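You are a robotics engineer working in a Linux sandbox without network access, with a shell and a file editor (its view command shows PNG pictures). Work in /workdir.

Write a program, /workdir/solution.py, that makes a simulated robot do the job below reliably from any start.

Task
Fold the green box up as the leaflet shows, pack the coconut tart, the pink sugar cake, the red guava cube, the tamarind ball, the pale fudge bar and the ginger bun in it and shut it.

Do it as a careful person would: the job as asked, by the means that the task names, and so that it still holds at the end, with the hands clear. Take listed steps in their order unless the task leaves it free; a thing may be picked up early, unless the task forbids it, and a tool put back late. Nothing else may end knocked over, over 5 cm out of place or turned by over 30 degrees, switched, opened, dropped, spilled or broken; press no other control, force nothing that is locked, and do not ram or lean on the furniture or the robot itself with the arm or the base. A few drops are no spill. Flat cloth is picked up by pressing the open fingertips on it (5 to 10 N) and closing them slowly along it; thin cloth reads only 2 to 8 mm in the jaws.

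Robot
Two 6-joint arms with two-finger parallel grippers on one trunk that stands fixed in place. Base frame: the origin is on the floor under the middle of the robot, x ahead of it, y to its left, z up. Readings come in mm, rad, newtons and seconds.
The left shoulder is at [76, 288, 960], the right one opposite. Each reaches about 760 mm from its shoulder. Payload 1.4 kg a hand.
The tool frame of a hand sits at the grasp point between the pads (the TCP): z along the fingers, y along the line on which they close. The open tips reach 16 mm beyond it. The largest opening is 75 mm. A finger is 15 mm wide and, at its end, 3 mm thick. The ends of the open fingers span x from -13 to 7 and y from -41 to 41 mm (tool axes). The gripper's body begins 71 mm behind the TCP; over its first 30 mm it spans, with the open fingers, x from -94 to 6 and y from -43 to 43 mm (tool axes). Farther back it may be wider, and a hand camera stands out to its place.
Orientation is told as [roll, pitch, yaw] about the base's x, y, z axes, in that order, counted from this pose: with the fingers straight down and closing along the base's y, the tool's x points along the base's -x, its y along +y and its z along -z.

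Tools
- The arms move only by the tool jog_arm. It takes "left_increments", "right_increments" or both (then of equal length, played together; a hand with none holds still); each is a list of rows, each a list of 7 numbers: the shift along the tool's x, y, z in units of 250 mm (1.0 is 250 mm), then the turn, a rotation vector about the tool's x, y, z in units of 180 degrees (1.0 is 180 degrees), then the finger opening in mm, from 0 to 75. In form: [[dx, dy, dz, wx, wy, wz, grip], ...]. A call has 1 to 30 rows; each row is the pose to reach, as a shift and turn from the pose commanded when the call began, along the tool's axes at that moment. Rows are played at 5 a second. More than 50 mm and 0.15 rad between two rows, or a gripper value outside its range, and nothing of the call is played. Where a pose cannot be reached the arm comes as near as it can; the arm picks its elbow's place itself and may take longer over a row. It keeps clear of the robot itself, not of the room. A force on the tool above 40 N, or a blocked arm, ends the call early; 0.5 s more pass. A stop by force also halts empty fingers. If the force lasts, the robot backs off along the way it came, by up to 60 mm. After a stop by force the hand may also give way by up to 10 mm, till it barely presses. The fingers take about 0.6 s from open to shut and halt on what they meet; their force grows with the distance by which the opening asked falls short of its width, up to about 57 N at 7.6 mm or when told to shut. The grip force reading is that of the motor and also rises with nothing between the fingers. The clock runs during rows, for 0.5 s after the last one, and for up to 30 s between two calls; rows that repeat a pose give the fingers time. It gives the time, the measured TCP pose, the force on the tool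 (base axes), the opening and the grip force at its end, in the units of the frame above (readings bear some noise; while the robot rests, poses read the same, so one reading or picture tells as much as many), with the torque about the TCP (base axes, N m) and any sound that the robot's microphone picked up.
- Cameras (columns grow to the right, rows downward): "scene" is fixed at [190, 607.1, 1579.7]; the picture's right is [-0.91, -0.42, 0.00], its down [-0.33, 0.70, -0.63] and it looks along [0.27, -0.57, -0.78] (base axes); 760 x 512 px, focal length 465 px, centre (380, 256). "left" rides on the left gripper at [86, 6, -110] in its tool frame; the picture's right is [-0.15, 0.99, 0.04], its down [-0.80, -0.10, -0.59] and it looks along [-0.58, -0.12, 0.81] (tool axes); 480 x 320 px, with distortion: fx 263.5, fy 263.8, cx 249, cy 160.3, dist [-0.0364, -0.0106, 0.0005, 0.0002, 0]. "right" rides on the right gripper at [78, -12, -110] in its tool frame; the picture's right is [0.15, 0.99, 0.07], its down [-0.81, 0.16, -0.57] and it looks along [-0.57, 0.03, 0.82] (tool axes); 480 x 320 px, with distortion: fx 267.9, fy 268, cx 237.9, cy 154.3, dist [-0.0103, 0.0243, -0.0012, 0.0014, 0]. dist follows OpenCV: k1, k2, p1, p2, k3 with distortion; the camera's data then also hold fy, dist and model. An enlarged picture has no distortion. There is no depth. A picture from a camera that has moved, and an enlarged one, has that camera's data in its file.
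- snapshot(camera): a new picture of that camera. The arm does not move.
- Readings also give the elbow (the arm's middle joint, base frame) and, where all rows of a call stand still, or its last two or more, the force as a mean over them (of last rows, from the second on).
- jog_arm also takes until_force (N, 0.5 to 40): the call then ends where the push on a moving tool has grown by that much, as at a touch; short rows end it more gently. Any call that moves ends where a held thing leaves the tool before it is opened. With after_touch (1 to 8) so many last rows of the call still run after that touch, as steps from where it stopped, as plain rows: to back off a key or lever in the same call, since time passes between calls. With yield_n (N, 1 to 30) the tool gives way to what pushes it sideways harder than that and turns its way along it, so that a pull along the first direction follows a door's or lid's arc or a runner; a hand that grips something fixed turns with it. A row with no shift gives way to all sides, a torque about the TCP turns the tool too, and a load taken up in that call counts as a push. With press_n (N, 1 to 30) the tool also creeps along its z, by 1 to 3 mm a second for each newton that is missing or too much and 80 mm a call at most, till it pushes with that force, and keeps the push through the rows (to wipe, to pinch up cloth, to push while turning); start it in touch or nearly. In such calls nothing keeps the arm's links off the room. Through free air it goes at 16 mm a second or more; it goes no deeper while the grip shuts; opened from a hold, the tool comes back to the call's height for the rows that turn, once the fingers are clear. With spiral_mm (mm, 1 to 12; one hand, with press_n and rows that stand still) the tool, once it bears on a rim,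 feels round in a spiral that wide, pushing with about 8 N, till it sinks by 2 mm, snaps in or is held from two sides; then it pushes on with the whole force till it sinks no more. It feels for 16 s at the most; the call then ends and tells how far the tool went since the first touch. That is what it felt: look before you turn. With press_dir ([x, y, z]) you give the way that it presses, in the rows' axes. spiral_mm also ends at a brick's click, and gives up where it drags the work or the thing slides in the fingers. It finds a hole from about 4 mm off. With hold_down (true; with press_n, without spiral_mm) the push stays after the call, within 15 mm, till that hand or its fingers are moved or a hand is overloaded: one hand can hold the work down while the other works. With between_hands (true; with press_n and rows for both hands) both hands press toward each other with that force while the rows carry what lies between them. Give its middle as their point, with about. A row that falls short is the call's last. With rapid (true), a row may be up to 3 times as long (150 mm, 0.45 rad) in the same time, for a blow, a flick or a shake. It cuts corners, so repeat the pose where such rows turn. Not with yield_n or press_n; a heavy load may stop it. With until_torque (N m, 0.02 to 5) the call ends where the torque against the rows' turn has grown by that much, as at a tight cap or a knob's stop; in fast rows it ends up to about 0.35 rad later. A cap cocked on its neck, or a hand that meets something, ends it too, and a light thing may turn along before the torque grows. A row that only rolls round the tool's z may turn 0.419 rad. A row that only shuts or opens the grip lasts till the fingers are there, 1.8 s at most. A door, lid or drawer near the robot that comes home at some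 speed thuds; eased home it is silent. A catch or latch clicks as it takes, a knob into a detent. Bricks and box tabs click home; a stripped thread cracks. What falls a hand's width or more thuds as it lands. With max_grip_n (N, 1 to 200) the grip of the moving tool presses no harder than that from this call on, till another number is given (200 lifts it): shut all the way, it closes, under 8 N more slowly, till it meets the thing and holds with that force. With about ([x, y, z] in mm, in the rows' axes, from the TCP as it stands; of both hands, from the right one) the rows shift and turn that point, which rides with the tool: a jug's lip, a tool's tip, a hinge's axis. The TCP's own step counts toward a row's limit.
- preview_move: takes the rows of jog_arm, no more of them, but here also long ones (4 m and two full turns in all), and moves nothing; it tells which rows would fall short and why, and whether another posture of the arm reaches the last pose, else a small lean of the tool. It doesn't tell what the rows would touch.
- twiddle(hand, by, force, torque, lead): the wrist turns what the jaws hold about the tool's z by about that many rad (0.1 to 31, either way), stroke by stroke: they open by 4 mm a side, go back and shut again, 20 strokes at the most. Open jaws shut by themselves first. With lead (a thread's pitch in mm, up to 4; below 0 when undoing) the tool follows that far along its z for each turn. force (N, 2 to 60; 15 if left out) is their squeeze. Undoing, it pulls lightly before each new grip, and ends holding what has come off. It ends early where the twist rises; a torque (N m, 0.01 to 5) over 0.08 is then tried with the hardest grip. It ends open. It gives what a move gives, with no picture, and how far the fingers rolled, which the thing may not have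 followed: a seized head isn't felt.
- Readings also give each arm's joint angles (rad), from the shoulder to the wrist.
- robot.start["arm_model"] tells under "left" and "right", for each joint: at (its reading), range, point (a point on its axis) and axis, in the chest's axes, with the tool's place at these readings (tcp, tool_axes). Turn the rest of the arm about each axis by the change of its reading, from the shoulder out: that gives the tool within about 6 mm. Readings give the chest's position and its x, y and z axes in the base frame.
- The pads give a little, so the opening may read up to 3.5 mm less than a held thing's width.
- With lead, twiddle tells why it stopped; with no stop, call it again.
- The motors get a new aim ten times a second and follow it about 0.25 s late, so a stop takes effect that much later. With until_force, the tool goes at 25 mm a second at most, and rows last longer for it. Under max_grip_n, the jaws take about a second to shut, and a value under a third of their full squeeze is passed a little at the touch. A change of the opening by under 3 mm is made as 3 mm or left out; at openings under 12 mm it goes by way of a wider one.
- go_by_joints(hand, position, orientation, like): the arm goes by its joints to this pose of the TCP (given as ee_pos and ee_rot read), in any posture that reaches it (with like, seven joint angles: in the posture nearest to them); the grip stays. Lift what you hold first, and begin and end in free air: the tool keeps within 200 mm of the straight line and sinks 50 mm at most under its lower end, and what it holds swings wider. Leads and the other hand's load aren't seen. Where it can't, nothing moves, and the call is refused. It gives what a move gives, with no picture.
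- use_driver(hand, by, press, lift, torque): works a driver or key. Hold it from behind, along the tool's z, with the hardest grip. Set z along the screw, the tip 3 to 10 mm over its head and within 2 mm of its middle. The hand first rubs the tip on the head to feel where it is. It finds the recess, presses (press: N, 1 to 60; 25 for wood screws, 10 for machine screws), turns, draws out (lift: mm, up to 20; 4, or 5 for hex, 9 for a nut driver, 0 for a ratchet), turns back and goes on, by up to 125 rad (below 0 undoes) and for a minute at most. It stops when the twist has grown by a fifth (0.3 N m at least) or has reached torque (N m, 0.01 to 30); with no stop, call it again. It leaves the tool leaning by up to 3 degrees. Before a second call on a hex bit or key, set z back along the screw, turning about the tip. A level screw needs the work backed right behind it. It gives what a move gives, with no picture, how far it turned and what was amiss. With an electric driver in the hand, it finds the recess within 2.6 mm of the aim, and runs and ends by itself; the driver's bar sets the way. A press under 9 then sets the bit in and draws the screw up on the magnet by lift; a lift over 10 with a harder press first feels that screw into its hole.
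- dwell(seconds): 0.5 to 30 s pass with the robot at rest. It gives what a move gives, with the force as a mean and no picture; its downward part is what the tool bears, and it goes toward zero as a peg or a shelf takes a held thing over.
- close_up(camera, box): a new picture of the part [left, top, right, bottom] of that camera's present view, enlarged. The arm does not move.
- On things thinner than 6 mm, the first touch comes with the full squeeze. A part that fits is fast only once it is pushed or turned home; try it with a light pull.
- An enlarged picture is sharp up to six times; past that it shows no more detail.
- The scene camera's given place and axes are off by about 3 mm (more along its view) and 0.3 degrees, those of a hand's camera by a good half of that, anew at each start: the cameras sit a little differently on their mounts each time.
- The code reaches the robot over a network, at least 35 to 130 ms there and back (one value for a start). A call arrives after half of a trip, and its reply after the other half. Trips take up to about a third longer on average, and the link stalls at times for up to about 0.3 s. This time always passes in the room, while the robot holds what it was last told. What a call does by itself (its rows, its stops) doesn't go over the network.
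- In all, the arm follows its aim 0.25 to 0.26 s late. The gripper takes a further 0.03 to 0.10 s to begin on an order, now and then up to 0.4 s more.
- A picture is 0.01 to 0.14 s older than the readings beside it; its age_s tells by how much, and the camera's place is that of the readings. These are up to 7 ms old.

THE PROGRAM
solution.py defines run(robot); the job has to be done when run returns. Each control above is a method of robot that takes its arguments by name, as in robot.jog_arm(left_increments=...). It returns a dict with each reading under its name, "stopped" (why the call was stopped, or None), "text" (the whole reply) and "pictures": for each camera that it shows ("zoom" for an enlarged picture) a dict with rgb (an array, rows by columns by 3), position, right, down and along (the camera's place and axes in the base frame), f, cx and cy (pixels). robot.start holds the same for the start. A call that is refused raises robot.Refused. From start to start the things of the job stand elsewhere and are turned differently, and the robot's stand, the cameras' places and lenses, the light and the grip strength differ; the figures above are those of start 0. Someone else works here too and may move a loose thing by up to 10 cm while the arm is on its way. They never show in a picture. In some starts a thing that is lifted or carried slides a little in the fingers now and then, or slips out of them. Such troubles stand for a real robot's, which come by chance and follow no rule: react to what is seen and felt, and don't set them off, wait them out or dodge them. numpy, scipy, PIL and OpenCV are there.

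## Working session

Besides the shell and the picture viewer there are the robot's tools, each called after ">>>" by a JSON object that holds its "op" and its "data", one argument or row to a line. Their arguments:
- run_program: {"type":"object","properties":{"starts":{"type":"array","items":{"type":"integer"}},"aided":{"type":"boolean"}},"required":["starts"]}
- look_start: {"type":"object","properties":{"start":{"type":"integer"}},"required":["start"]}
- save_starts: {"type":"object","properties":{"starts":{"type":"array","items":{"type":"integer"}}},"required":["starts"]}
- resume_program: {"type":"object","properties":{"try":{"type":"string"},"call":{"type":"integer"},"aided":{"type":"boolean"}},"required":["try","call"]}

Start 0 reads:
t: 0.0
left_ee_pos: [326.6, 71.1, 947.2]
left_ee_rot: [0.004, -0.014, -0.019]
left_force: [-0.2, -1.3, -0.8]
left_ft_torque: [0.0, -0.01, 0.0]
left_gripper_width: 75.0
left_grasp_force: 0.1
left_joint angles: [0.642, 0.44, 0.0, 1.415, 1.278, 1.581, 0.621]
left_elbow: [166.0, 221.0, 1199.0]
right_ee_pos: [219.9, -504.0, 995.2]
right_ee_rot: [-0.012, 0.0, -0.016]
right_force: [1.1, -1.0, -0.1]
right_ft_torque: [-0.02, -0.01, 0.0]
right_gripper_width: 75.0
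right_grasp_force: 0.1
right_joint angles: [-0.782, 0.058, 0.0, 1.707, 1.37, 1.58, -0.766]
right_elbow: [84.9, -325.0, 1223.9]
chest position: [-0.0, 0.1, 960.1]
chest axes: [[1.0, 0.0, 0.0], [0.0, 1.0, 0.0], [0.0, 0.0, 1.0]]
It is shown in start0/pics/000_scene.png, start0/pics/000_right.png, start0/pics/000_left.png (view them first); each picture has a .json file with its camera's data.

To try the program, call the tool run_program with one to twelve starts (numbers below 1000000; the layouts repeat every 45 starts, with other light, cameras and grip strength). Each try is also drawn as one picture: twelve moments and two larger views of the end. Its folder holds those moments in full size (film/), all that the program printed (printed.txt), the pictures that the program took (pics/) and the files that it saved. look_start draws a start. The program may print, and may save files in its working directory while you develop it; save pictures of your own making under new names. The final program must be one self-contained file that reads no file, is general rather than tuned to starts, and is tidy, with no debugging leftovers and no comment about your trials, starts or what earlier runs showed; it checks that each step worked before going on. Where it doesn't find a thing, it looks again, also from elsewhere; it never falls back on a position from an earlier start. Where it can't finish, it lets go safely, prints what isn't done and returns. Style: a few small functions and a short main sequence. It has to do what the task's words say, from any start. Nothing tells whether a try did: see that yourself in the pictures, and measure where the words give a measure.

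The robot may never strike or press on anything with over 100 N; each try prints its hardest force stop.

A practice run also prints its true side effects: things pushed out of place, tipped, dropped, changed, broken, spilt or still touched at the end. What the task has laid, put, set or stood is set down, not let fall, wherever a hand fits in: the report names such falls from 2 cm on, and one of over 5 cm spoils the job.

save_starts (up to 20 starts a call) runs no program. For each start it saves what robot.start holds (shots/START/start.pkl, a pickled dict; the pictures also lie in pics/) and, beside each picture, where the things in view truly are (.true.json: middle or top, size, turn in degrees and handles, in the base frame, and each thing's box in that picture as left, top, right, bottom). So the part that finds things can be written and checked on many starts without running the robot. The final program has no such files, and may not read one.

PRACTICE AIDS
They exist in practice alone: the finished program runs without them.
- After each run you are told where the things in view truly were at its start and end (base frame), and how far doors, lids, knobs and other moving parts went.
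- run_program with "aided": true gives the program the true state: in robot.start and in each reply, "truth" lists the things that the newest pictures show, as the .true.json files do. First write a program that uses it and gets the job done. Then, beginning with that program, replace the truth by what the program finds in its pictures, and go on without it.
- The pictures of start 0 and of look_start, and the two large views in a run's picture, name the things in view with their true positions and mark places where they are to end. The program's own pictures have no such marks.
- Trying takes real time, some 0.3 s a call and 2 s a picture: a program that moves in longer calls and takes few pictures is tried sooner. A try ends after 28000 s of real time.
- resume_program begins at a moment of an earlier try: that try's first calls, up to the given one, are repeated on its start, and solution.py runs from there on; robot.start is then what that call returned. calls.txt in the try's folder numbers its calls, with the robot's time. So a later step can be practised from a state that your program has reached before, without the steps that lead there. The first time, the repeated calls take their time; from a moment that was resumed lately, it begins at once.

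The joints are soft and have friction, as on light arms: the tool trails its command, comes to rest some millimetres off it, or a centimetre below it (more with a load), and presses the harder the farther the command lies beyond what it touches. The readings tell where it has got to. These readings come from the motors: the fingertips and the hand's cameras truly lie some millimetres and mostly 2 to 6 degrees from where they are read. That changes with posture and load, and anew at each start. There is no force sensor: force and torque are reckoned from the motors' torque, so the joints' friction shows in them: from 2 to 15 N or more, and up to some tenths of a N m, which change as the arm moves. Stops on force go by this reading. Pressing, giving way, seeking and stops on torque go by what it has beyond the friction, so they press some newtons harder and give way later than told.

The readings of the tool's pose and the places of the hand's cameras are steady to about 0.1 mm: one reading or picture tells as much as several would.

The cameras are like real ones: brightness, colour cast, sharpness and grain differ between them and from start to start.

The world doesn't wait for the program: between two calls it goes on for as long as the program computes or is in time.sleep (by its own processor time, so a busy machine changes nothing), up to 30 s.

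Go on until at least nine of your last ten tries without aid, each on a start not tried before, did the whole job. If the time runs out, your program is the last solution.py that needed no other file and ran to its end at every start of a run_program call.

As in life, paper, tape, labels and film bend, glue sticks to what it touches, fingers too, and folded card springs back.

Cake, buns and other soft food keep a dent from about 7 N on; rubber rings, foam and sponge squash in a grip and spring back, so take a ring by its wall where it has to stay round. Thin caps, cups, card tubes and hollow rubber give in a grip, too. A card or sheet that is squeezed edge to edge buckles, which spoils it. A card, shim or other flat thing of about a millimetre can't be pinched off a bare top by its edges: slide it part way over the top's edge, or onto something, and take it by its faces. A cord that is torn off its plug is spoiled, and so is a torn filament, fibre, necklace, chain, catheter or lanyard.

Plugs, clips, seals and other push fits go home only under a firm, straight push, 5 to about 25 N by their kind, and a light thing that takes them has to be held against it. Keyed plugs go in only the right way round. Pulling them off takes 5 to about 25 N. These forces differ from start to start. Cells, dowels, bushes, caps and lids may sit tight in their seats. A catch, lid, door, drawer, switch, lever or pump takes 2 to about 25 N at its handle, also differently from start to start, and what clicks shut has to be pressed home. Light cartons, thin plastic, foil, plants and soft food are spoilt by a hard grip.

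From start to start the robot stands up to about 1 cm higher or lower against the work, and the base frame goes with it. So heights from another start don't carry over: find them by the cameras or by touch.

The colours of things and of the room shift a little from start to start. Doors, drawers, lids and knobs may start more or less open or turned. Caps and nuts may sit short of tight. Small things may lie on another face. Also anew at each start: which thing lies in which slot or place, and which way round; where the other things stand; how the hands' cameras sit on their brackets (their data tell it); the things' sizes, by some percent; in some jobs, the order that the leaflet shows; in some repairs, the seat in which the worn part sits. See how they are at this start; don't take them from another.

```bash
cd /workdir; ls -laR . | head -50; cat start0/pics/*.json; nproc; free -g; python3 -V
```

```text
.:
total 16
drwxr-xr-x  4 agent agent 4096 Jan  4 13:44 .
drwxr-xr-x 22 root  root  4096 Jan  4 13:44 ..
drwxr-xr-x  2 agent agent 4096 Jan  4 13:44 pics
drwxr-xr-x  3 agent agent 4096 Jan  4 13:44 start0

./pics:
total 8
drwxr-xr-x 2 agent agent 4096 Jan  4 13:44 .
drwxr-xr-x 4 agent agent 4096 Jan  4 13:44 ..

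./start0:
total 12
drwxr-xr-x 3 agent agent 4096 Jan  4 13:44 .
drwxr-xr-x 4 agent agent 4096 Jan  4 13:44 ..
drwxr-xr-x 2 agent agent 4096 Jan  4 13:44 pics

./start0/pics:
total 996
drwxr-xr-x 2 agent agent   4096 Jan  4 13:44 .
drwxr-xr-x 3 agent agent   4096 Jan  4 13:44 ..
-rw-r--r-- 1 agent agent    272 Jan  1  1970 000_left.json
-rw-r--r-- 1 agent agent 189419 Jan  1  1970 000_left.png
-rw-r--r-- 1 agent agent    277 Jan  1  1970 000_right.json
-rw-r--r-- 1 agent agent 184970 Jan  1  1970 000_right.png
-rw-r--r-- 1 agent agent    197 Jan  1  1970 000_scene.json
-rw-r--r-- 1 agent agent 616365 Jan  1  1970 000_scene.png
{"position": [238.2, 79.4, 1055.6], "right": [0.1686, 0.985, -0.0362], "down": [0.7908, -0.1133, 0.6016], "along": [0.5885, -0.13, -0.798], "f": 263.5, "cx": 249.0, "cy": 160.3, "fy": 263.8, "dist": [-0.0364, -0.0106, 0.0005, 0.0002, 0], "model": "radial", "age_s": 0.072}{"position": [141.7, -513.4, 1105.0], "right": [-0.1342, 0.9877, -0.0806], "down": [0.8104, 0.1562, 0.5647], "along": [0.5703, 0.0105, -0.8214], "f": 267.9, "cx": 237.9, "cy": 154.3, "fy": 268.0, "dist": [-0.0103, 0.0243, -0.0012, 0.0014, 0], "model": "radial", "age_s": 0.087}{"position": [190.0, 607.1, 1579.7], "right": [-0.9061, -0.4231, 0.0], "down": [-0.3288, 0.7042, -0.6293], "along": [0.2663, -0.5702, -0.7772], "f": 465.0, "cx": 380.0, "cy": 256.0, "age_s": 0.086}2
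               total        used        free      shared  buff/cache   available
Mem:               3           0           3           0           0           3
Swap:              0           0           0
Python 3.13.15
```

View /workdir/start0/pics/000_scene.png

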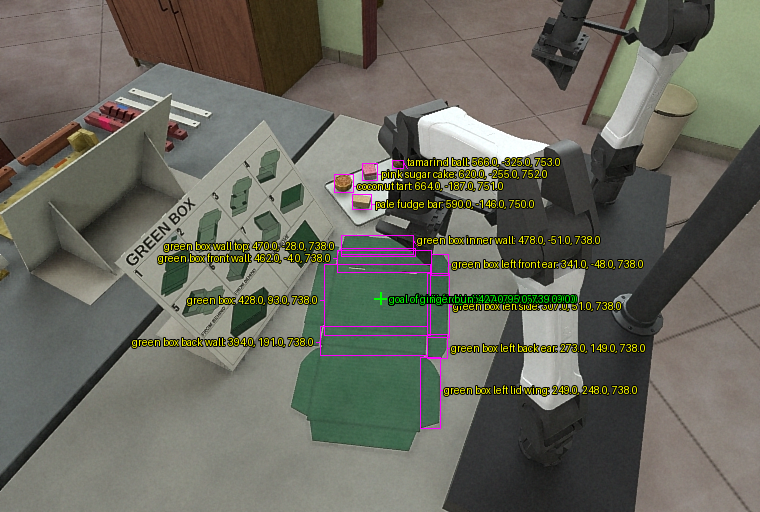

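View /workdir/start0/pics/000_right.png

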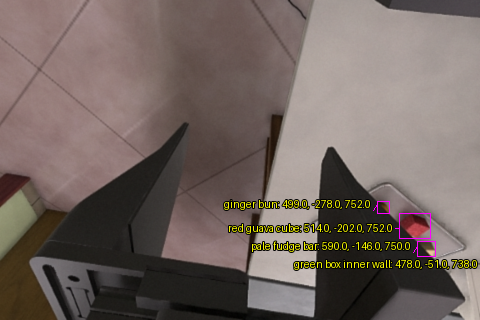

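View /workdir/start0/pics/000_left.png

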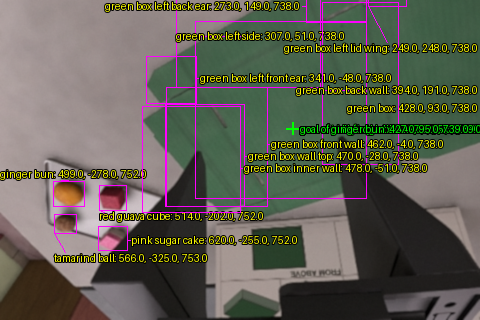

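>>> {"op": "save_starts", "data": {
  "starts": [0,1,2,3,4,5,6,7,8,9,10,11,12,13,14,15,16,17,18,19]
}}

```text
shots/0: start.pkl, pics/000_scene.true.json, pics/000_right.true.json, pics/000_left.true.json
shots/1: start.pkl, pics/000_scene.true.json, pics/000_right.true.json, pics/000_left.true.json
shots/2: start.pkl, pics/000_scene.true.json, pics/000_right.true.json, pics/000_left.true.json
shots/3: start.pkl, pics/000_scene.true.json, pics/000_right.true.json, pics/000_left.true.json
shots/4: start.pkl, pics/000_scene.true.json, pics/000_right.true.json, pics/000_left.true.json
shots/5: start.pkl, pics/000_scene.true.json, pics/000_right.true.json, pics/000_left.true.json
shots/6: start.pkl, pics/000_scene.true.json, pics/000_right.true.json, pics/000_left.true.json
shots/7: start.pkl, pics/000_scene.true.json, pics/000_right.true.json, pics/000_left.true.json
shots/8: start.pkl, pics/000_scene.true.json, pics/000_right.true.json, pics/000_left.true.json
shots/9: start.pkl, pics/000_scene.true.json, pics/000_right.true.json, pics/000_left.true.json
shots/10: start.pkl, pics/000_scene.true.json, pics/000_right.true.json, pics/000_left.true.json
shots/11: start.pkl, pics/000_scene.true.json, pics/000_right.true.json, pics/000_left.true.json
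shots/12: start.pkl, pics/000_scene.true.json, pics/000_right.true.json, pics/000_left.true.json
shots/13: start.pkl, pics/000_scene.true.json, pics/000_right.true.json, pics/000_left.true.json
shots/14: start.pkl, pics/000_scene.true.json, pics/000_right.true.json, pics/000_left.true.json
shots/15: start.pkl, pics/000_scene.true.json, pics/000_right.true.json, pics/000_left.true.json
shots/16: start.pkl, pics/000_scene.true.json, pics/000_right.true.json, pics/000_left.true.json
shots/17: start.pkl, pics/000_scene.true.json, pics/000_right.true.json, pics/000_left.true.json
shots/18: start.pkl, pics/000_scene.true.json, pics/000_right.true.json, pics/000_left.true.json
shots/19: start.pkl, pics/000_scene.true.json, pics/000_right.true.json, pics/000_left.true.json
```

```bash
cd /workdir; ls -R shots/0; cat shots/0/pics/*scene*.true.json; python3 -c "
import pickle
d=pickle.load(open('shots/0/start.pkl','rb'))
for k,v in d.items():
    if k!='pictures': print(k,v)
print(d['pictures']['left'].keys())
"; pip list 2>/dev/null
```

```text
shots/0:
pics
start.pkl

shots/0/pics:
000_left.json
000_left.png
000_left.true.json
000_right.json
000_right.png
000_right.true.json
000_scene.json
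000_scene.png
000_scene.true.json
{"time_s": 0.0, "things": [{"name": "green box", "centre": [428.0, 93.0, 738.0], "size": [213.0, 163.0, 3.0], "yaw": 19.0, "tilt": 0, "foot_top_z": [736.0, 739.0], "box": [324, 264, 430, 335]}, {"name": "coconut tart", "centre": [664.0, -187.0, 751.0], "size": [48.0, 48.0, 20.0], "yaw": -24.0, "tilt": 0, "foot_top_z": [740.0, 761.0], "box": [334, 174, 353, 192]}, {"name": "green box inside", "top": [427.0, 95.0, 739.0], "size": [186.0, 126.0], "yaw": 19.0}, {"name": "pink sugar cake", "centre": [620.0, -255.0, 752.0], "size": [39.0, 33.0, 24.0], "yaw": -53.0, "tilt": 0, "foot_top_z": [740.0, 764.0], "box": [362, 163, 377, 180]}, {"name": "red guava cube", "centre": [514.0, -202.0, 752.0], "size": [33.0, 31.0, 24.0], "yaw": 165.0, "tilt": 0, "foot_top_z": [740.0, 764.0]}, {"name": "tamarind ball", "centre": [566.0, -325.0, 753.0], "size": [36.0, 36.0, 26.0], "yaw": 88.0, "tilt": 0, "foot_top_z": [740.0, 766.0], "box": [392, 160, 403, 168]}, {"name": "pale fudge bar", "centre": [590.0, -146.0, 750.0], "size": [45.0, 25.0, 20.0], "yaw": -166.0, "tilt": 0, "foot_top_z": [740.0, 760.0], "box": [352, 194, 371, 209]}, {"name": "ginger bun", "centre": [499.0, -278.0, 752.0], "size": [48.0, 48.0, 23.0], "yaw": 173.0, "tilt": 0, "foot_top_z": [740.0, 763.0]}, {"name": "green box left side", "centre": [307.0, 51.0, 738.0], "moves": "turns", "axis": [-0.33, 0.95, 0.0], "pivot": [327.0, 59.0, 738.0], "now": 0.0, "shut_open": [90.0, 0.0], "box": [427, 273, 449, 337]}, {"name": "green box left back ear", "centre": [273.0, 149.0, 738.0], "handles": [[276.0, 169.0, 738.0]], "moves": "turns", "axis": [0.95, 0.33, 0.0], "pivot": [281.0, 125.0, 738.0], "now": 0.0, "shut_open": [90.0, 0.0], "box": [427, 334, 447, 358]}, {"name": "green box left front ear", "centre":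 [341.0, -48.0, 738.0], "handles": [[356.0, -65.0, 738.0]], "moves": "turns", "axis": [-0.95, -0.33, 0.0], "pivot": [332.0, -23.0, 738.0], "now": 0.0, "shut_open": [90.0, 0.0], "box": [431, 254, 448, 275]}, {"name": "green box back wall", "centre": [394.0, 191.0, 738.0], "moves": "turns", "axis": [0.95, 0.33, 0.0], "pivot": [401.0, 170.0, 738.0], "now": -0.0, "shut_open": [90.0, 0.0], "box": [320, 326, 427, 355]}, {"name": "green box front wall", "centre": [462.0, -4.0, 738.0], "moves": "turns", "axis": [-0.95, -0.33, 0.0], "pivot": [454.0, 16.0, 738.0], "now": -0.0, "shut_open": [90.0, 0.0], "box": [337, 250, 431, 272]}, {"name": "green box wall top", "centre": [470.0, -28.0, 738.0], "moves": "turns", "axis": [-0.95, -0.33, 0.0], "pivot": [468.0, -24.0, 738.0], "now": -0.0, "shut_open": [90.0, 0.0], "box": [341, 248, 415, 256]}, {"name": "green box left lid wing", "centre": [249.0, 248.0, 738.0], "handles": [[236.0, 253.0, 738.0]], "moves": "turns", "axis": [-0.33, 0.95, 0.0], "pivot": [266.0, 250.0, 738.0], "now": 0.0, "shut_open": [90.0, 0.0], "box": [420, 357, 440, 428]}, {"name": "green box inner wall", "centre": [478.0, -51.0, 738.0], "handles": [[482.0, -63.0, 738.0]], "moves": "turns", "axis": [-0.95, -0.33, 0.0], "pivot": [471.0, -31.0, 738.0], "now": 0.0, "shut_open": [90.0, 0.0], "box": [341, 235, 413, 254]}]}stopped None
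text t: 0.0
left_ee_pos: [326.6, 71.1, 947.2]
left_ee_rot: [0.004, -0.014, -0.019]
left_force: [-0.2, -1.3, -0.8]
left_ft_torque: [0.0, -0.01, 0.0]
left_gripper_width: 75.0
left_grasp_force: 0.1
left_joint angles: [0.642, 0.44, 0.0, 1.415, 1.278, 1.581, 0.621]
left_elbow: [166.0, 221.0, 1199.0]
right_ee_pos: [219.9, -504.0, 995.2]
right_ee_rot: [-0.012, 0.0, -0.016]
right_force: [1.1, -1.0, -0.1]
right_ft_torque: [-0.02, -0.01, 0.0]
right_gripper_width: 75.0
right_grasp_force: 0.1
right_joint angles: [-0.782, 0.058, 0.0, 1.707, 1.37, 1.58, -0.766]
right_elbow: [84.9, -325.0, 1223.9]
chest position: [-0.0, 0.1, 960.1]
chest axes: [[1.0, 0.0, 0.0], [0.0, 1.0, 0.0], [0.0, 0.0, 1.0]]
t 0.0
left_ee_pos [326.6, 71.1, 947.2]
left_ee_rot [0.004, -0.014, -0.019]
left_force [-0.2, -1.3, -0.8]
left_ft_torque [0.0, -0.01, 0.0]
left_gripper_width 75.0
left_grasp_force 0.1
left_joint angles [0.642, 0.44, 0.0, 1.415, 1.278, 1.581, 0.621]
left_elbow [166.0, 221.0, 1199.0]
right_ee_pos [219.9, -504.0, 995.2]
right_ee_rot [-0.012, 0.0, -0.016]
right_force [1.1, -1.0, -0.1]
right_ft_torque [-0.02, -0.01, 0.0]
right_gripper_width 75.0
right_grasp_force 0.1
right_joint angles [-0.782, 0.058, 0.0, 1.707, 1.37, 1.58, -0.766]
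right_elbow [84.9, -325.0, 1223.9]
chest position [-0.0, 0.1, 960.1]
chest axes [[1.0, 0.0, 0.0], [0.0, 1.0, 0.0], [0.0, 0.0, 1.0]]
arm_model {'left': {'at': [0.64176, 0.43895, 0.0, 1.41511, 1.27845, 1.58179, 0.62204], 'range': [[-2.58309, 3.01942], [-1.53589, 2.05949], [0.0, 0.0], [0.03491, 3.05433], [-1.53589, 1.53589], [0.03491, 3.10669], [-2.05949, 2.05949]], 'point': [[60.0, 300.0, -40.9], [76.0, 288.0, 0.0], [76.0, 288.0, 0.0], [165.9, 220.8, 239.0], [367.7, 70.0, 228.1], [399.9, 45.9, 154.5], [368.8, 69.7, 118.8]], 'axis': [[0.0, 0.0, -1.0], [0.5986, 0.801, 0.0], [0.0, 0.0, 0.0], [0.5986, 0.801, 0.0], [0.5986, 0.801, 0.0], [0.801, -0.5986, 0.0091], [-0.0138, -0.0033, 0.9999]], 'slides': [False, False, False, False, False, False, False], 'tcp': [326.6, 71.0, -12.8], 'tool_axes': [[-0.9997, 0.0198, -0.0138], [0.0197, 0.9998, 0.0036], [0.0138, 0.0033, -0.9999]]}, 'right': {'at': [-0.78191, 0.05707, 0.0, 1.70658, 1.36991, 1.57952, -0.76672], 'range': [[-2.58309, 3.01942], [-1.53589, 2.05949], [0.0, 0.0], [0.03491, 3.05433], [-1.53589, 1.53589], [0.03491, 3.10669], [-2.05949, 2.05949]], 'point': [[60.0, -300.0, -40.9], [74.2, -314.1, 0.0], [74.2, -314.1, 0.0], [84.9, -324.7, 263.6], [263.7, -502.2, 275.5], [292.1, -530.5, 201.8], [264.1, -503.1, 166.2]], 'axis': [[0.0, 0.0, 1.0], [0.7047, 0.7096, 0.0], [0.0, 0.0, 0.0], [0.7047, 0.7096, 0.0], [0.7047, 0.7096, 0.0], [-0.7095, 0.7046, -0.0081], [-0.0004, -0.0118, -0.9999]], 'slides': [False, False, False, False, False, False, False], 'tcp': [220.0, -504.0, 35.2], 'tool_axes': [[-0.9999, 0.0153, 0.0002], [0.0153, 0.9998, -0.0119], [-0.0004, -0.0118, -0.9999]]}}
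dict_keys(['position', 'right', 'down', 'along', 'f', 'cx', 'cy', 'fy', 'dist', 'model', 'age_s', 'rgb'])
```

```bash
cd /workdir; cat > solution.py <<'E'
def run(robot):
    r=robot.close_up(camera="scene", box=[110,110,350,380])
    print(r["text"])
    r=robot.close_up(camera="scene", box=[120,200,250,310])
    r=robot.close_up(camera="scene", box=[190,120,320,240])
    r=robot.close_up(camera="scene", box=[150,260,280,370])
    r=robot.close_up(camera="scene", box=[220,180,350,300])
    r=robot.close_up(camera="scene", box=[260,220,480,460])
    import json
    print(json.dumps(robot.start.get("truth")))
E
python3 -c "
import numpy, scipy, cv2, PIL; print(numpy.__version__, scipy.__version__, cv2.__version__, PIL.__version__)
import matplotlib"; which gcc g++; python3 -c "import mujoco"; python3 -c "import torch"
python3 - <<'E'
from PIL import Image
W=Image.new('RGB',(380*5,256*4))
for i in range(20):
    W.paste(Image.open(f'shots/{i}/pics/000_scene.png').resize((380,256)),(380*(i%5),256*(i//5)))
W.save('/tmp/m.png')
E
```

```text
2.3.5 1.16.1 4.12.0 12.3.0Traceback (most recent call last):
  File "<string>", line 3, in <module>
    import matplotlib
ModuleNotFoundError: No module named 'matplotlib'
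which: no gcc in (/usr/local/sbin:/usr/local/bin:/usr/sbin:/usr/bin:/sbin:/bin)
which: no g++ in (/usr/local/sbin:/usr/local/bin:/usr/sbin:/usr/bin:/sbin:/bin)
Traceback (most recent call last):
  File "<string>", line 1, in <module>
    import torch
ModuleNotFoundError: No module named 'torch'
```

>>> {"op": "run_program", "data": {
  "starts": [0],
  "aided": true
}}

```text
start 0: the program ran to its end; ended at 0 s after 6 calls; force stops 0; side effects: none; picture: runs/002_start0/film.png
truly, at the start (base frame, mm): green box middle [428.0, 93.0, 738.0], turned 19.0 degrees; coconut tart middle [664.0, -187.0, 751.0], turned -24.0 degrees; green box inside top [427.0, 95.0, 739.0], turned 19.0 degrees; pink sugar cake middle [620.0, -255.0, 752.0], turned -53.0 degrees; red guava cube middle [514.0, -202.0, 752.0], turned 165.0 degrees; tamarind ball middle [566.0, -325.0, 753.0], turned 88.0 degrees; pale fudge bar middle [590.0, -146.0, 750.0], turned -166.0 degrees; ginger bun middle [499.0, -278.0, 752.0], turned 173.0 degrees; green box left side middle [307.0, 51.0, 738.0], turned to 0.0 degrees (shut 90.0, open 0.0); green box left back ear middle [273.0, 149.0, 738.0], turned to 0.0 degrees (shut 90.0, open 0.0); green box left front ear middle [341.0, -48.0, 738.0], turned to 0.0 degrees (shut 90.0, open 0.0); green box back wall middle [394.0, 191.0, 738.0], turned to -0.0 degrees (shut 90.0, open 0.0); green box front wall middle [462.0, -4.0, 738.0], turned to -0.0 degrees (shut 90.0, open 0.0); green box wall top middle [470.0, -28.0, 738.0], turned to -0.0 degrees (shut 90.0, open 0.0); green box left lid wing middle [249.0, 248.0, 738.0], turned to 0.0 degrees (shut 90.0, open 0.0); green box inner wall middle [478.0, -51.0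, 738.0], turned to 0.0 degrees (shut 90.0, open 0.0)
truly, at the end (base frame, mm): green box middle [428.0, 93.0, 738.0], turned 19.0 degrees; coconut tart middle [664.0, -187.0, 751.0], turned -24.0 degrees; green box inside top [427.0, 95.0, 739.0], turned 19.0 degrees; pink sugar cake middle [620.0, -255.0, 752.0], turned -53.0 degrees; red guava cube middle [514.0, -202.0, 752.0], turned 165.0 degrees; tamarind ball middle [566.0, -325.0, 753.0], turned 88.0 degrees; pale fudge bar middle [590.0, -146.0, 750.0], turned -166.0 degrees; ginger bun middle [499.0, -278.0, 752.0], turned 173.0 degrees; green box left side middle [307.0, 51.0, 738.0], turned to 0.0 degrees (shut 90.0, open 0.0); green box left back ear middle [273.0, 149.0, 738.0], turned to 0.0 degrees (shut 90.0, open 0.0); green box left front ear middle [341.0, -48.0, 738.0], turned to 0.0 degrees (shut 90.0, open 0.0); green box back wall middle [394.0, 191.0, 738.0], turned to -0.0 degrees (shut 90.0, open 0.0); green box front wall middle [462.0, -4.0, 738.0], turned to -0.0 degrees (shut 90.0, open 0.0); green box wall top middle [470.0, -28.0, 738.0], turned to -0.0 degrees (shut 90.0, open 0.0); green box left lid wing middle [249.0, 248.0, 738.0], turned to 0.0 degrees (shut 90.0, open 0.0); green box inner wall middle [478.0, -51.0, 738.0], turned to 0.0 degrees (shut 90.0, open 0.0)
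truly, parts that move: green box left side turns from 90 (shut) to 0 (open) degrees: 0 at the start, 0 to 0 on the way, 0 at the end; green box left back ear turns from 90 (shut) to 0 (open) degrees: 0 at the start, 0 to 0 on the way, 0 at the end; green box left front ear turns from 90 (shut) to 0 (open) degrees: 0 at the start, 0 to 0 on the way, 0 at the end; green box back wall turns from 90 (shut) to 0 (open) degrees: -0 at the start, -0 to -0 on the way, -0 at the end; green box front wall turns from 90 (shut) to 0 (open) degrees: -0 at the start, -0 to -0 on the way, -0 at the end; green box wall top turns from 90 (shut) to 0 (open) degrees: -0 at the start, -0 to -0 on the way, -0 at the end; green box left lid wing turns from 90 (shut) to 0 (open) degrees: 0 at the start, 0 to 0 on the way, 0 at the end; green box inner wall turns from 90 (shut) to 0 (open) degrees: 0 at the start, 0 to 0 on the way, 0 at the end
8.0, 20.0], "yaw": -24.0, "tilt": 0, "foot_top_z": [740.0, 761.0]}, {"name": "green box inside", "top": [427.0, 95.0, 739.0], "size": [186.0, 126.0], "yaw": 19.0}, {"name": "pink sugar cake", "centre": [620.0, -255.0, 752.0], "size": [39.0, 33.0, 24.0], "yaw": -53.0, "tilt": 0, "foot_top_z": [740.0, 764.0]}, {"name": "red guava cube", "centre": [514.0, -202.0, 752.0], "size": [33.0, 31.0, 24.0], "yaw": 165.0, "tilt": 0, "foot_top_z": [740.0, 764.0]}, {"name": "tamarind ball", "centre": [566.0, -325.0, 753.0], "size": [36.0, 36.0, 26.0], "yaw": 88.0, "tilt": 0, "foot_top_z": [740.0, 766.0]}, {"name": "pale fudge bar", "centre": [590.0, -146.0, 750.0], "size": [45.0, 25.0, 20.0], "yaw": -166.0, "tilt": 0, "foot_top_z": [740.0, 760.0]}, {"name": "ginger bun", "centre": [499.0, -278.0, 752.0], "size": [48.0, 48.0, 23.0], "yaw": 173.0, "tilt": 0, "foot_top_z":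 [740.0, 763.0]}, {"name": "green box left side", "centre": [307.0, 51.0, 738.0], "moves": "turns", "axis": [-0.33, 0.95, 0.0], "pivot": [327.0, 59.0, 738.0], "now": 0.0, "shut_open": [90.0, 0.0]}, {"name": "green box left back ear", "centre": [273.0, 149.0, 738.0], "handles": [[276.0, 169.0, 738.0]], "moves": "turns", "axis": [0.95, 0.33, 0.0], "pivot": [281.0, 125.0, 738.0], "now": 0.0, "shut_open": [90.0, 0.0]}, {"name": "green box left front ear", "centre": [341.0, -48.0, 738.0], "handles": [[356.0, -65.0, 738.0]], "moves": "turns", "axis": [-0.95, -0.33, 0.0], "pivot": [332.0, -23.0, 738.0], "now": 0.0, "shut_open": [90.0, 0.0]}, {"name": "green box back wall", "centre": [394.0, 191.0, 738.0], "moves": "turns", "axis": [0.95, 0.33, 0.0], "pivot": [401.0, 170.0, 738.0], "now": -0.0, "shut_open": [90.0, 0.0]}, {"name": "green box front wall", "centre": [462.0, -4.0, 738.0], "moves": "turns", "axis": [-0.95, -0.33, 0.0], "pivot": [454.0, 16.0, 738.0], "now": -0.0, "shut_open": [90.0, 0.0]}, {"name": "green box wall top", "centre": [470.0, -28.0, 738.0], "moves": "turns", "axis": [-0.95, -0.33, 0.0], "pivot": [468.0, -24.0, 738.0], "now": -0.0, "shut_open": [90.0, 0.0]}, {"name": "green box left lid wing", "centre": [249.0, 248.0, 738.0], "handles": [[236.0, 253.0, 738.0]], "moves": "turns", "axis": [-0.33, 0.95, 0.0], "pivot": [266.0, 250.0, 738.0], "now": 0.0, "shut_open": [90.0, 0.0]}, {"name": "green box inner wall", "centre": [478.0, -51.0, 738.0], "handles": [[482.0, -63.0, 738.0]], "moves": "turns", "axis": [-0.95, -0.33, 0.0], "pivot": [471.0, -31.0, 738.0], "now": 0.0, "shut_open": [90.0, 0.0]}]
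```

View /tmp/m.png

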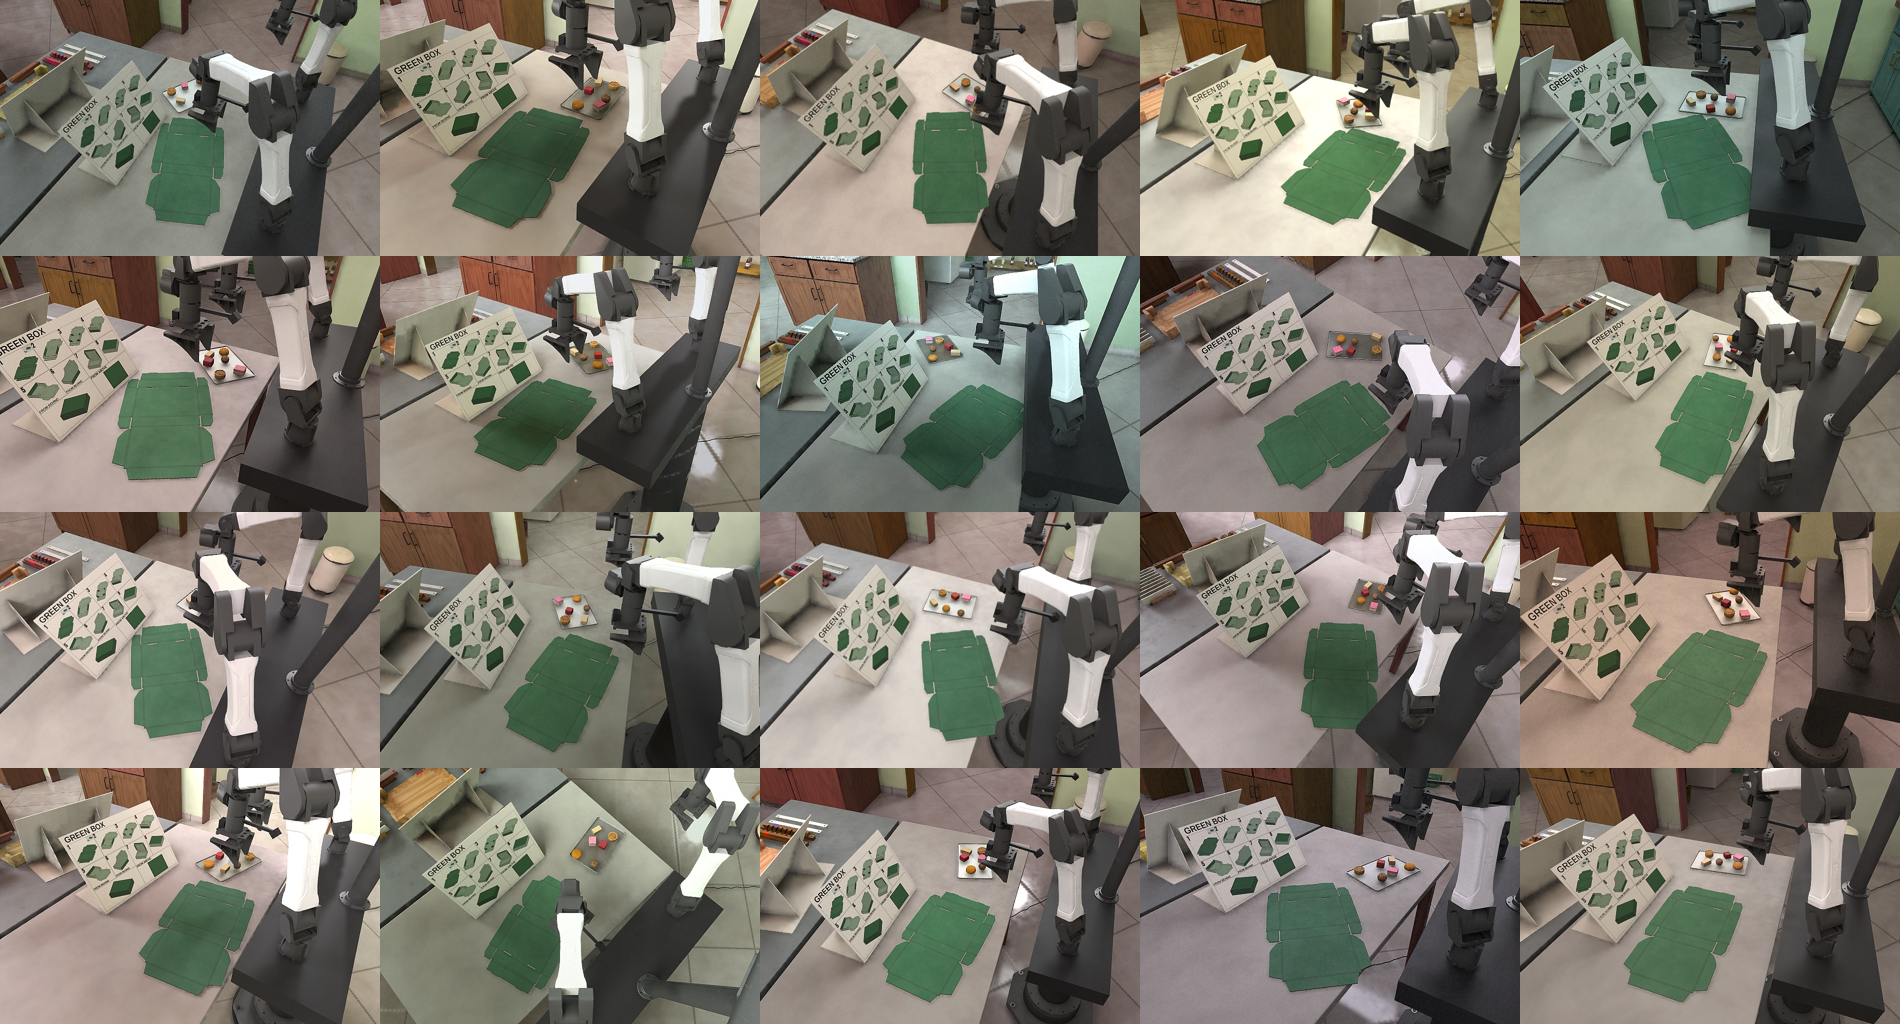

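```bash
cd /workdir; ls -R runs/002_start0; cat runs/002_start0/calls.txt; head -c 1500 runs/002_start0/printed.txt; python3 -c "import mujoco; print(mujoco.__version__)"
```

```text
runs/002_start0:
calls.txt
film
film.png
pics
printed.txt
solution.py

runs/002_start0/film:
00_0s.png
01_0s.png
02_0s.png
03_0s.png
04_0s.png
05_0s.png
06_0s.png
07_0s.png
08_0s.png
09_0s.png
10_0s.png
11_0s.png

runs/002_start0/pics:
000_left.json
000_left.png
000_right.json
000_right.png
000_scene.json
000_scene.png
001_zoom.json
001_zoom.png
002_zoom.json
002_zoom.png
003_zoom.json
003_zoom.png
004_zoom.json
004_zoom.png
005_zoom.json
005_zoom.png
006_zoom.json
006_zoom.png
1 0.1 s close_up
2 0.1 s close_up
3 0.2 s close_up
4 0.2 s close_up
5 0.3 s close_up
6 0.3 s close_up
1.90 times; it has an f, cx and cy of its own
[{"name": "green box", "centre": [428.0, 93.0, 738.0], "size": [213.0, 163.0, 3.0], "yaw": 19.0, "tilt": 0, "foot_top_z": [736.0, 739.0]}, {"name": "coconut tart", "centre": [664.0, -187.0, 751.0], "size": [48.0, 48.0, 20.0], "yaw": -24.0, "tilt": 0, "foot_top_z": [740.0, 761.0]}, {"name": "green box inside", "top": [427.0, 95.0, 739.0], "size": [186.0, 126.0], "yaw": 19.0}, {"name": "pink sugar cake", "centre": [620.0, -255.0, 752.0], "size": [39.0, 33.0, 24.0], "yaw": -53.0, "tilt": 0, "foot_top_z": [740.0, 764.0]}, {"name": "red guava cube", "centre": [514.0, -202.0, 752.0], "size": [33.0, 31.0, 24.0], "yaw": 165.0, "tilt": 0, "foot_top_z": [740.0, 764.0]}, {"name": "tamarind ball", "centre": [566.0, -325.0, 753.0], "size": [36.0, 36.0, 26.0], "yaw": 88.0, "tilt": 0, "foot_top_z": [740.0, 766.0]}, {"name": "pale fudge bar", "centre": [590.0, -146.0, 750.0], "size": [45.0, 25.0, 20.0], "yaw": -166.0, "tilt": 0, "foot_top_z": [740.0, 760.0]}, {"name": "ginger bun", "centre":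 [499.0, -278.0, 752.0], "size": [48.0, 48.0, 23.0], "yaw": 173.0, "tilt": 0, "foot_top_z": [740.0, 763.0]}, {"name": "green box left side", "centre": [307.0, 51.0, 738.0], "moves": "turns", "axis": [-0.33, 0.95, 0.0], "pivot": [327.0, 59.0, 738.0], "now": 0.0, "shut_open": [90.0, 0.0]}, {"name": "green box left back ear", "centre": [273.0, 149.0, 738.0], "handles": [[276.0, 169.0, 738.0]], "moves": "turns", "axis": [0.95, 0.33, 0.0], "pivot": [281.0, 125.0, 73.10.0
```

View /workdir/runs/002_start0/pics/001_zoom.png

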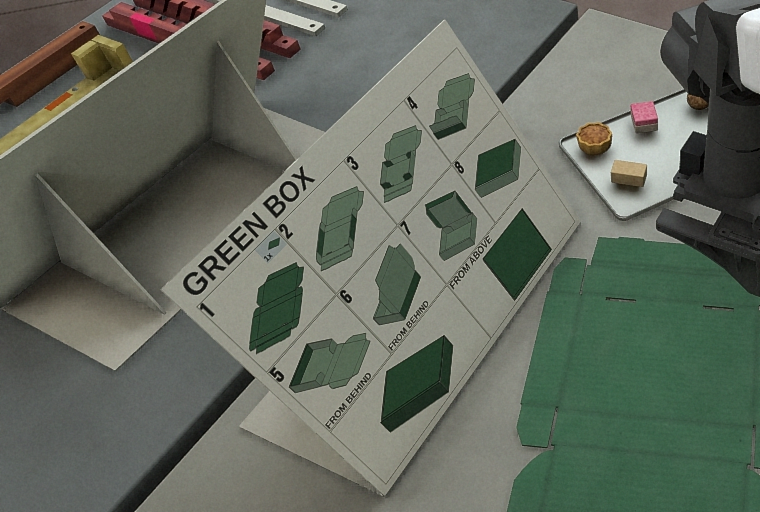

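View /workdir/runs/002_start0/pics/006_zoom.png

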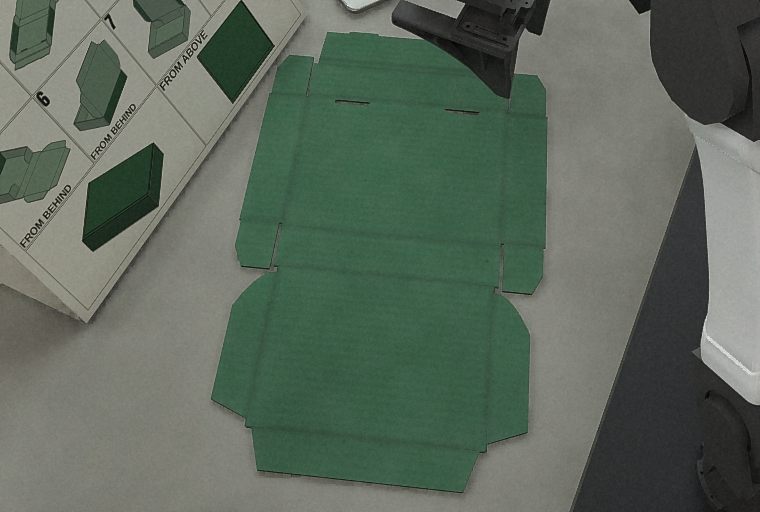

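View /workdir/runs/002_start0/film.png

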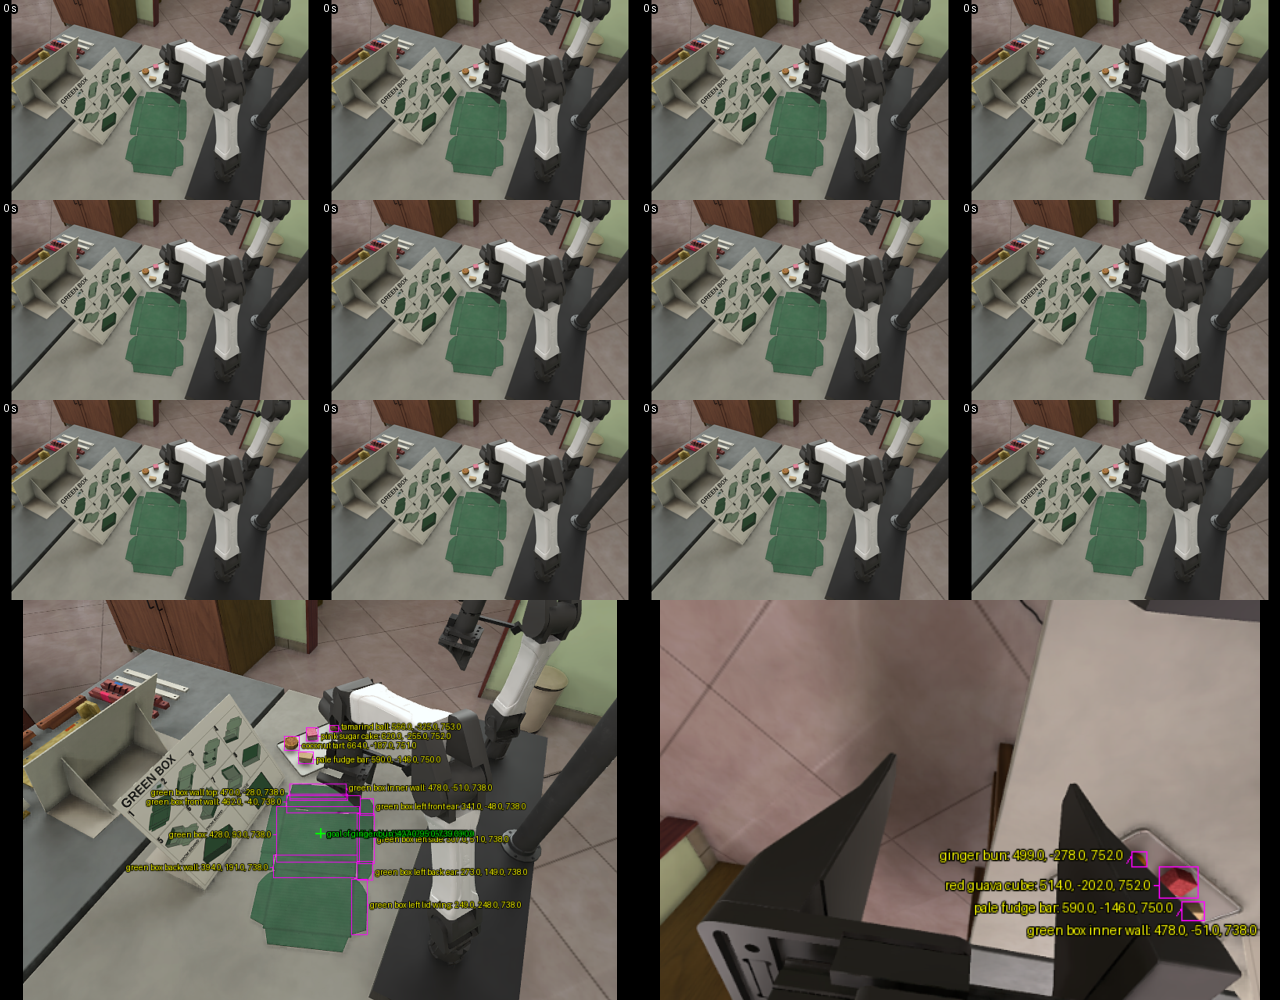

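```bash
cd /workdir; cat > solution.py <<'E'
def run(robot):
    for y in range(115,370,75):
        for x in (110,220):
            robot.close_up(camera="scene", box=[x,y,x+126,y+85])
    for y in range(225,450,75):
        for x in (280,350):
            robot.close_up(camera="scene", box=[x,y,x+126,y+85])
E
for i in $(seq 0 19); do python3 - <<E
import json,pickle
T={}
for c in ['scene','left','right']:
    for t in json.load(open('shots/$i/pics/000_%s.true.json'%c))['things']: T[t['name']]=t
b=T['green box']
d=pickle.load(open('shots/$i/start.pkl','rb'))
print($i,b['centre'],b['size'],b['yaw'],b['foot_top_z'],T['green box inside']['size'],len(T),[round(x) for x in d['pictures']['scene']['position']],d['pictures']['scene']['f'],T.get('ginger bun',{}).get('centre'),d['left_ee_pos'],d['right_ee_pos'])
E
done
```

```text
0 [428.0, 93.0, 738.0] [213.0, 163.0, 3.0] 19.0 [736.0, 739.0] [186.0, 126.0] 16 [190, 607, 1580] 465.0 [499.0, -278.0, 752.0] [326.6, 71.1, 947.2] [219.9, -504.0, 995.2]
1 [449.0, 225.0, 746.0] [213.0, 163.0, 3.0] 10.0 [745.0, 748.0] [186.0, 126.0] 16 [-51, 794, 1407] 602.7 [439.0, -22.0, 761.0] [305.4, 138.6, 990.0] [320.3, -527.4, 956.7]
2 [454.0, 43.0, 740.0] [213.0, 163.0, 3.0] 21.0 [739.0, 742.0] [186.0, 126.0] 16 [286, 500, 1587] 460.7 [393.0, -175.0, 755.0] [272.8, 8.9, 951.8] [373.1, -317.6, 949.8]
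3 [376.0, 155.0, 751.0] [213.0, 163.0, 3.0] 4.0 [749.0, 752.0] [186.0, 126.0] 16 [-116, 1039, 1499] 703.4 [564.0, -185.0, 764.0] [303.6, 131.0, 958.9] [341.9, -196.2, 960.2]
4 [378.0, 124.0, 750.0] [213.0, 163.0, 3.0] 30.0 [748.0, 751.0] [186.0, 126.0] 16 [183, 820, 1363] 545.9 [264.0, -104.0, 764.0] [268.7, 53.1, 959.1] [346.6, -189.1, 958.1]
5 [482.0, 181.0, 740.0] [213.0, 163.0, 3.0] 26.0 [739.0, 742.0] [186.0, 126.0] 16 [96, 839, 1346] 568.7 [408.0, -201.0, 755.0] [360.8, 164.5, 949.8] [356.9, -164.9, 949.8]
6 [412.0, 267.0, 751.0] [213.0, 163.0, 3.0] 8.0 [749.0, 752.0] [186.0, 126.0] 16 [-285, 1066, 1564] 703.4 [419.0, -90.0, 766.0] [351.9, 185.0, 960.4] [261.9, -465.5, 1005.3]
7 [317.0, 155.0, 734.0] [213.0, 163.0, 3.0] -27.0 [732.0, 735.0] [186.0, 126.0] 16 [259, 845, 1443] 515.4 [599.0, -180.0, 747.0] [271.5, 33.0, 943.7] [367.7, -343.9, 940.9]
8 [430.0, 141.0, 749.0] [213.0, 163.0, 3.0] -12.0 [747.0, 750.0] [186.0, 126.0] 16 [123, 518, 1697] 543.9 [712.0, -173.0, 763.0] [268.4, 56.7, 957.3] [281.6, -568.3, 958.0]
9 [392.0, 101.0, 744.0] [213.0, 163.0, 3.0] 13.0 [742.0, 745.0] [186.0, 126.0] 16 [90, 569, 1543] 454.5 [550.0, -311.0, 758.0] [272.1, 23.1, 985.9] [295.2, -262.4, 1019.8]
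10 [437.0, 47.0, 744.0] [213.0, 163.0, 3.0] 35.0 [742.0, 745.0] [186.0, 126.0] 16 [106, 491, 1564] 477.8 [339.0, -234.0, 757.0] [271.3, -19.6, 954.8] [299.3, -256.0, 950.8]
11 [483.0, -34.0, 736.0] [213.0, 163.0, 3.0] -19.0 [734.0, 737.0] [186.0, 126.0] 16 [412, 579, 1489] 495.5 [520.0, -487.0, 749.0] [269.7, -2.2, 946.5] [304.8, -330.7, 1015.6]
12 [471.0, 58.0, 732.0] [213.0, 163.0, 3.0] 26.0 [731.0, 734.0] [186.0, 126.0] 16 [320, 583, 1565] 465.4 [622.0, -230.0, 746.0] [272.2, 8.9, 943.9] [251.1, -589.5, 940.9]
13 [425.0, 213.0, 745.0] [213.0, 163.0, 3.0] 41.0 [744.0, 747.0] [186.0, 126.0] 16 [50, 658, 1549] 470.8 [572.0, -94.0, 759.0] [261.6, 72.1, 990.6] [358.5, -231.2, 952.6]
14 [464.0, 297.0, 737.0] [213.0, 163.0, 3.0] -10.0 [735.0, 738.0] [186.0, 126.0] 16 [274, 986, 1389] 582.3 [507.0, -195.0, 752.0] [352.5, 179.7, 946.1] [274.9, -445.8, 988.4]
15 [369.0, 193.0, 733.0] [213.0, 163.0, 3.0] 10.0 [732.0, 735.0] [186.0, 126.0] 16 [57, 785, 1390] 502.9 [522.0, -73.0, 748.0] [317.4, 95.9, 941.4] [346.4, -187.3, 941.7]
16 [403.0, 201.0, 741.0] [213.0, 163.0, 3.0] -165.0 [739.0, 742.0] [186.0, 126.0] 16 [197, 163, 1827] 504.9 [542.0, -245.0, 755.0] [271.2, 40.3, 951.6] [239.6, -600.4, 951.4]
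17 [489.0, 269.0, 745.0] [213.0, 163.0, 3.0] -6.0 [743.0, 746.0] [186.0, 126.0] 16 [177, 1084, 1786] 692.6 [516.0, -76.0, 759.0] [316.0, 112.8, 953.1] [258.7, -468.0, 951.6]
18 [533.0, 209.0, 744.0] [213.0, 163.0, 3.0] 40.0 [743.0, 746.0] [186.0, 126.0] 16 [75, 856, 1351] 590.5 [347.0, -247.0, 757.0] [261.2, 75.3, 1014.7] [326.7, -220.5, 979.7]
19 [465.0, 191.0, 738.0] [213.0, 163.0, 3.0] 0.0 [736.0, 739.0] [186.0, 126.0] 16 [182, 827, 1417] 528.1 [406.0, -183.0, 751.0] [271.6, 29.2, 946.2] [320.8, -236.1, 1025.0]
```

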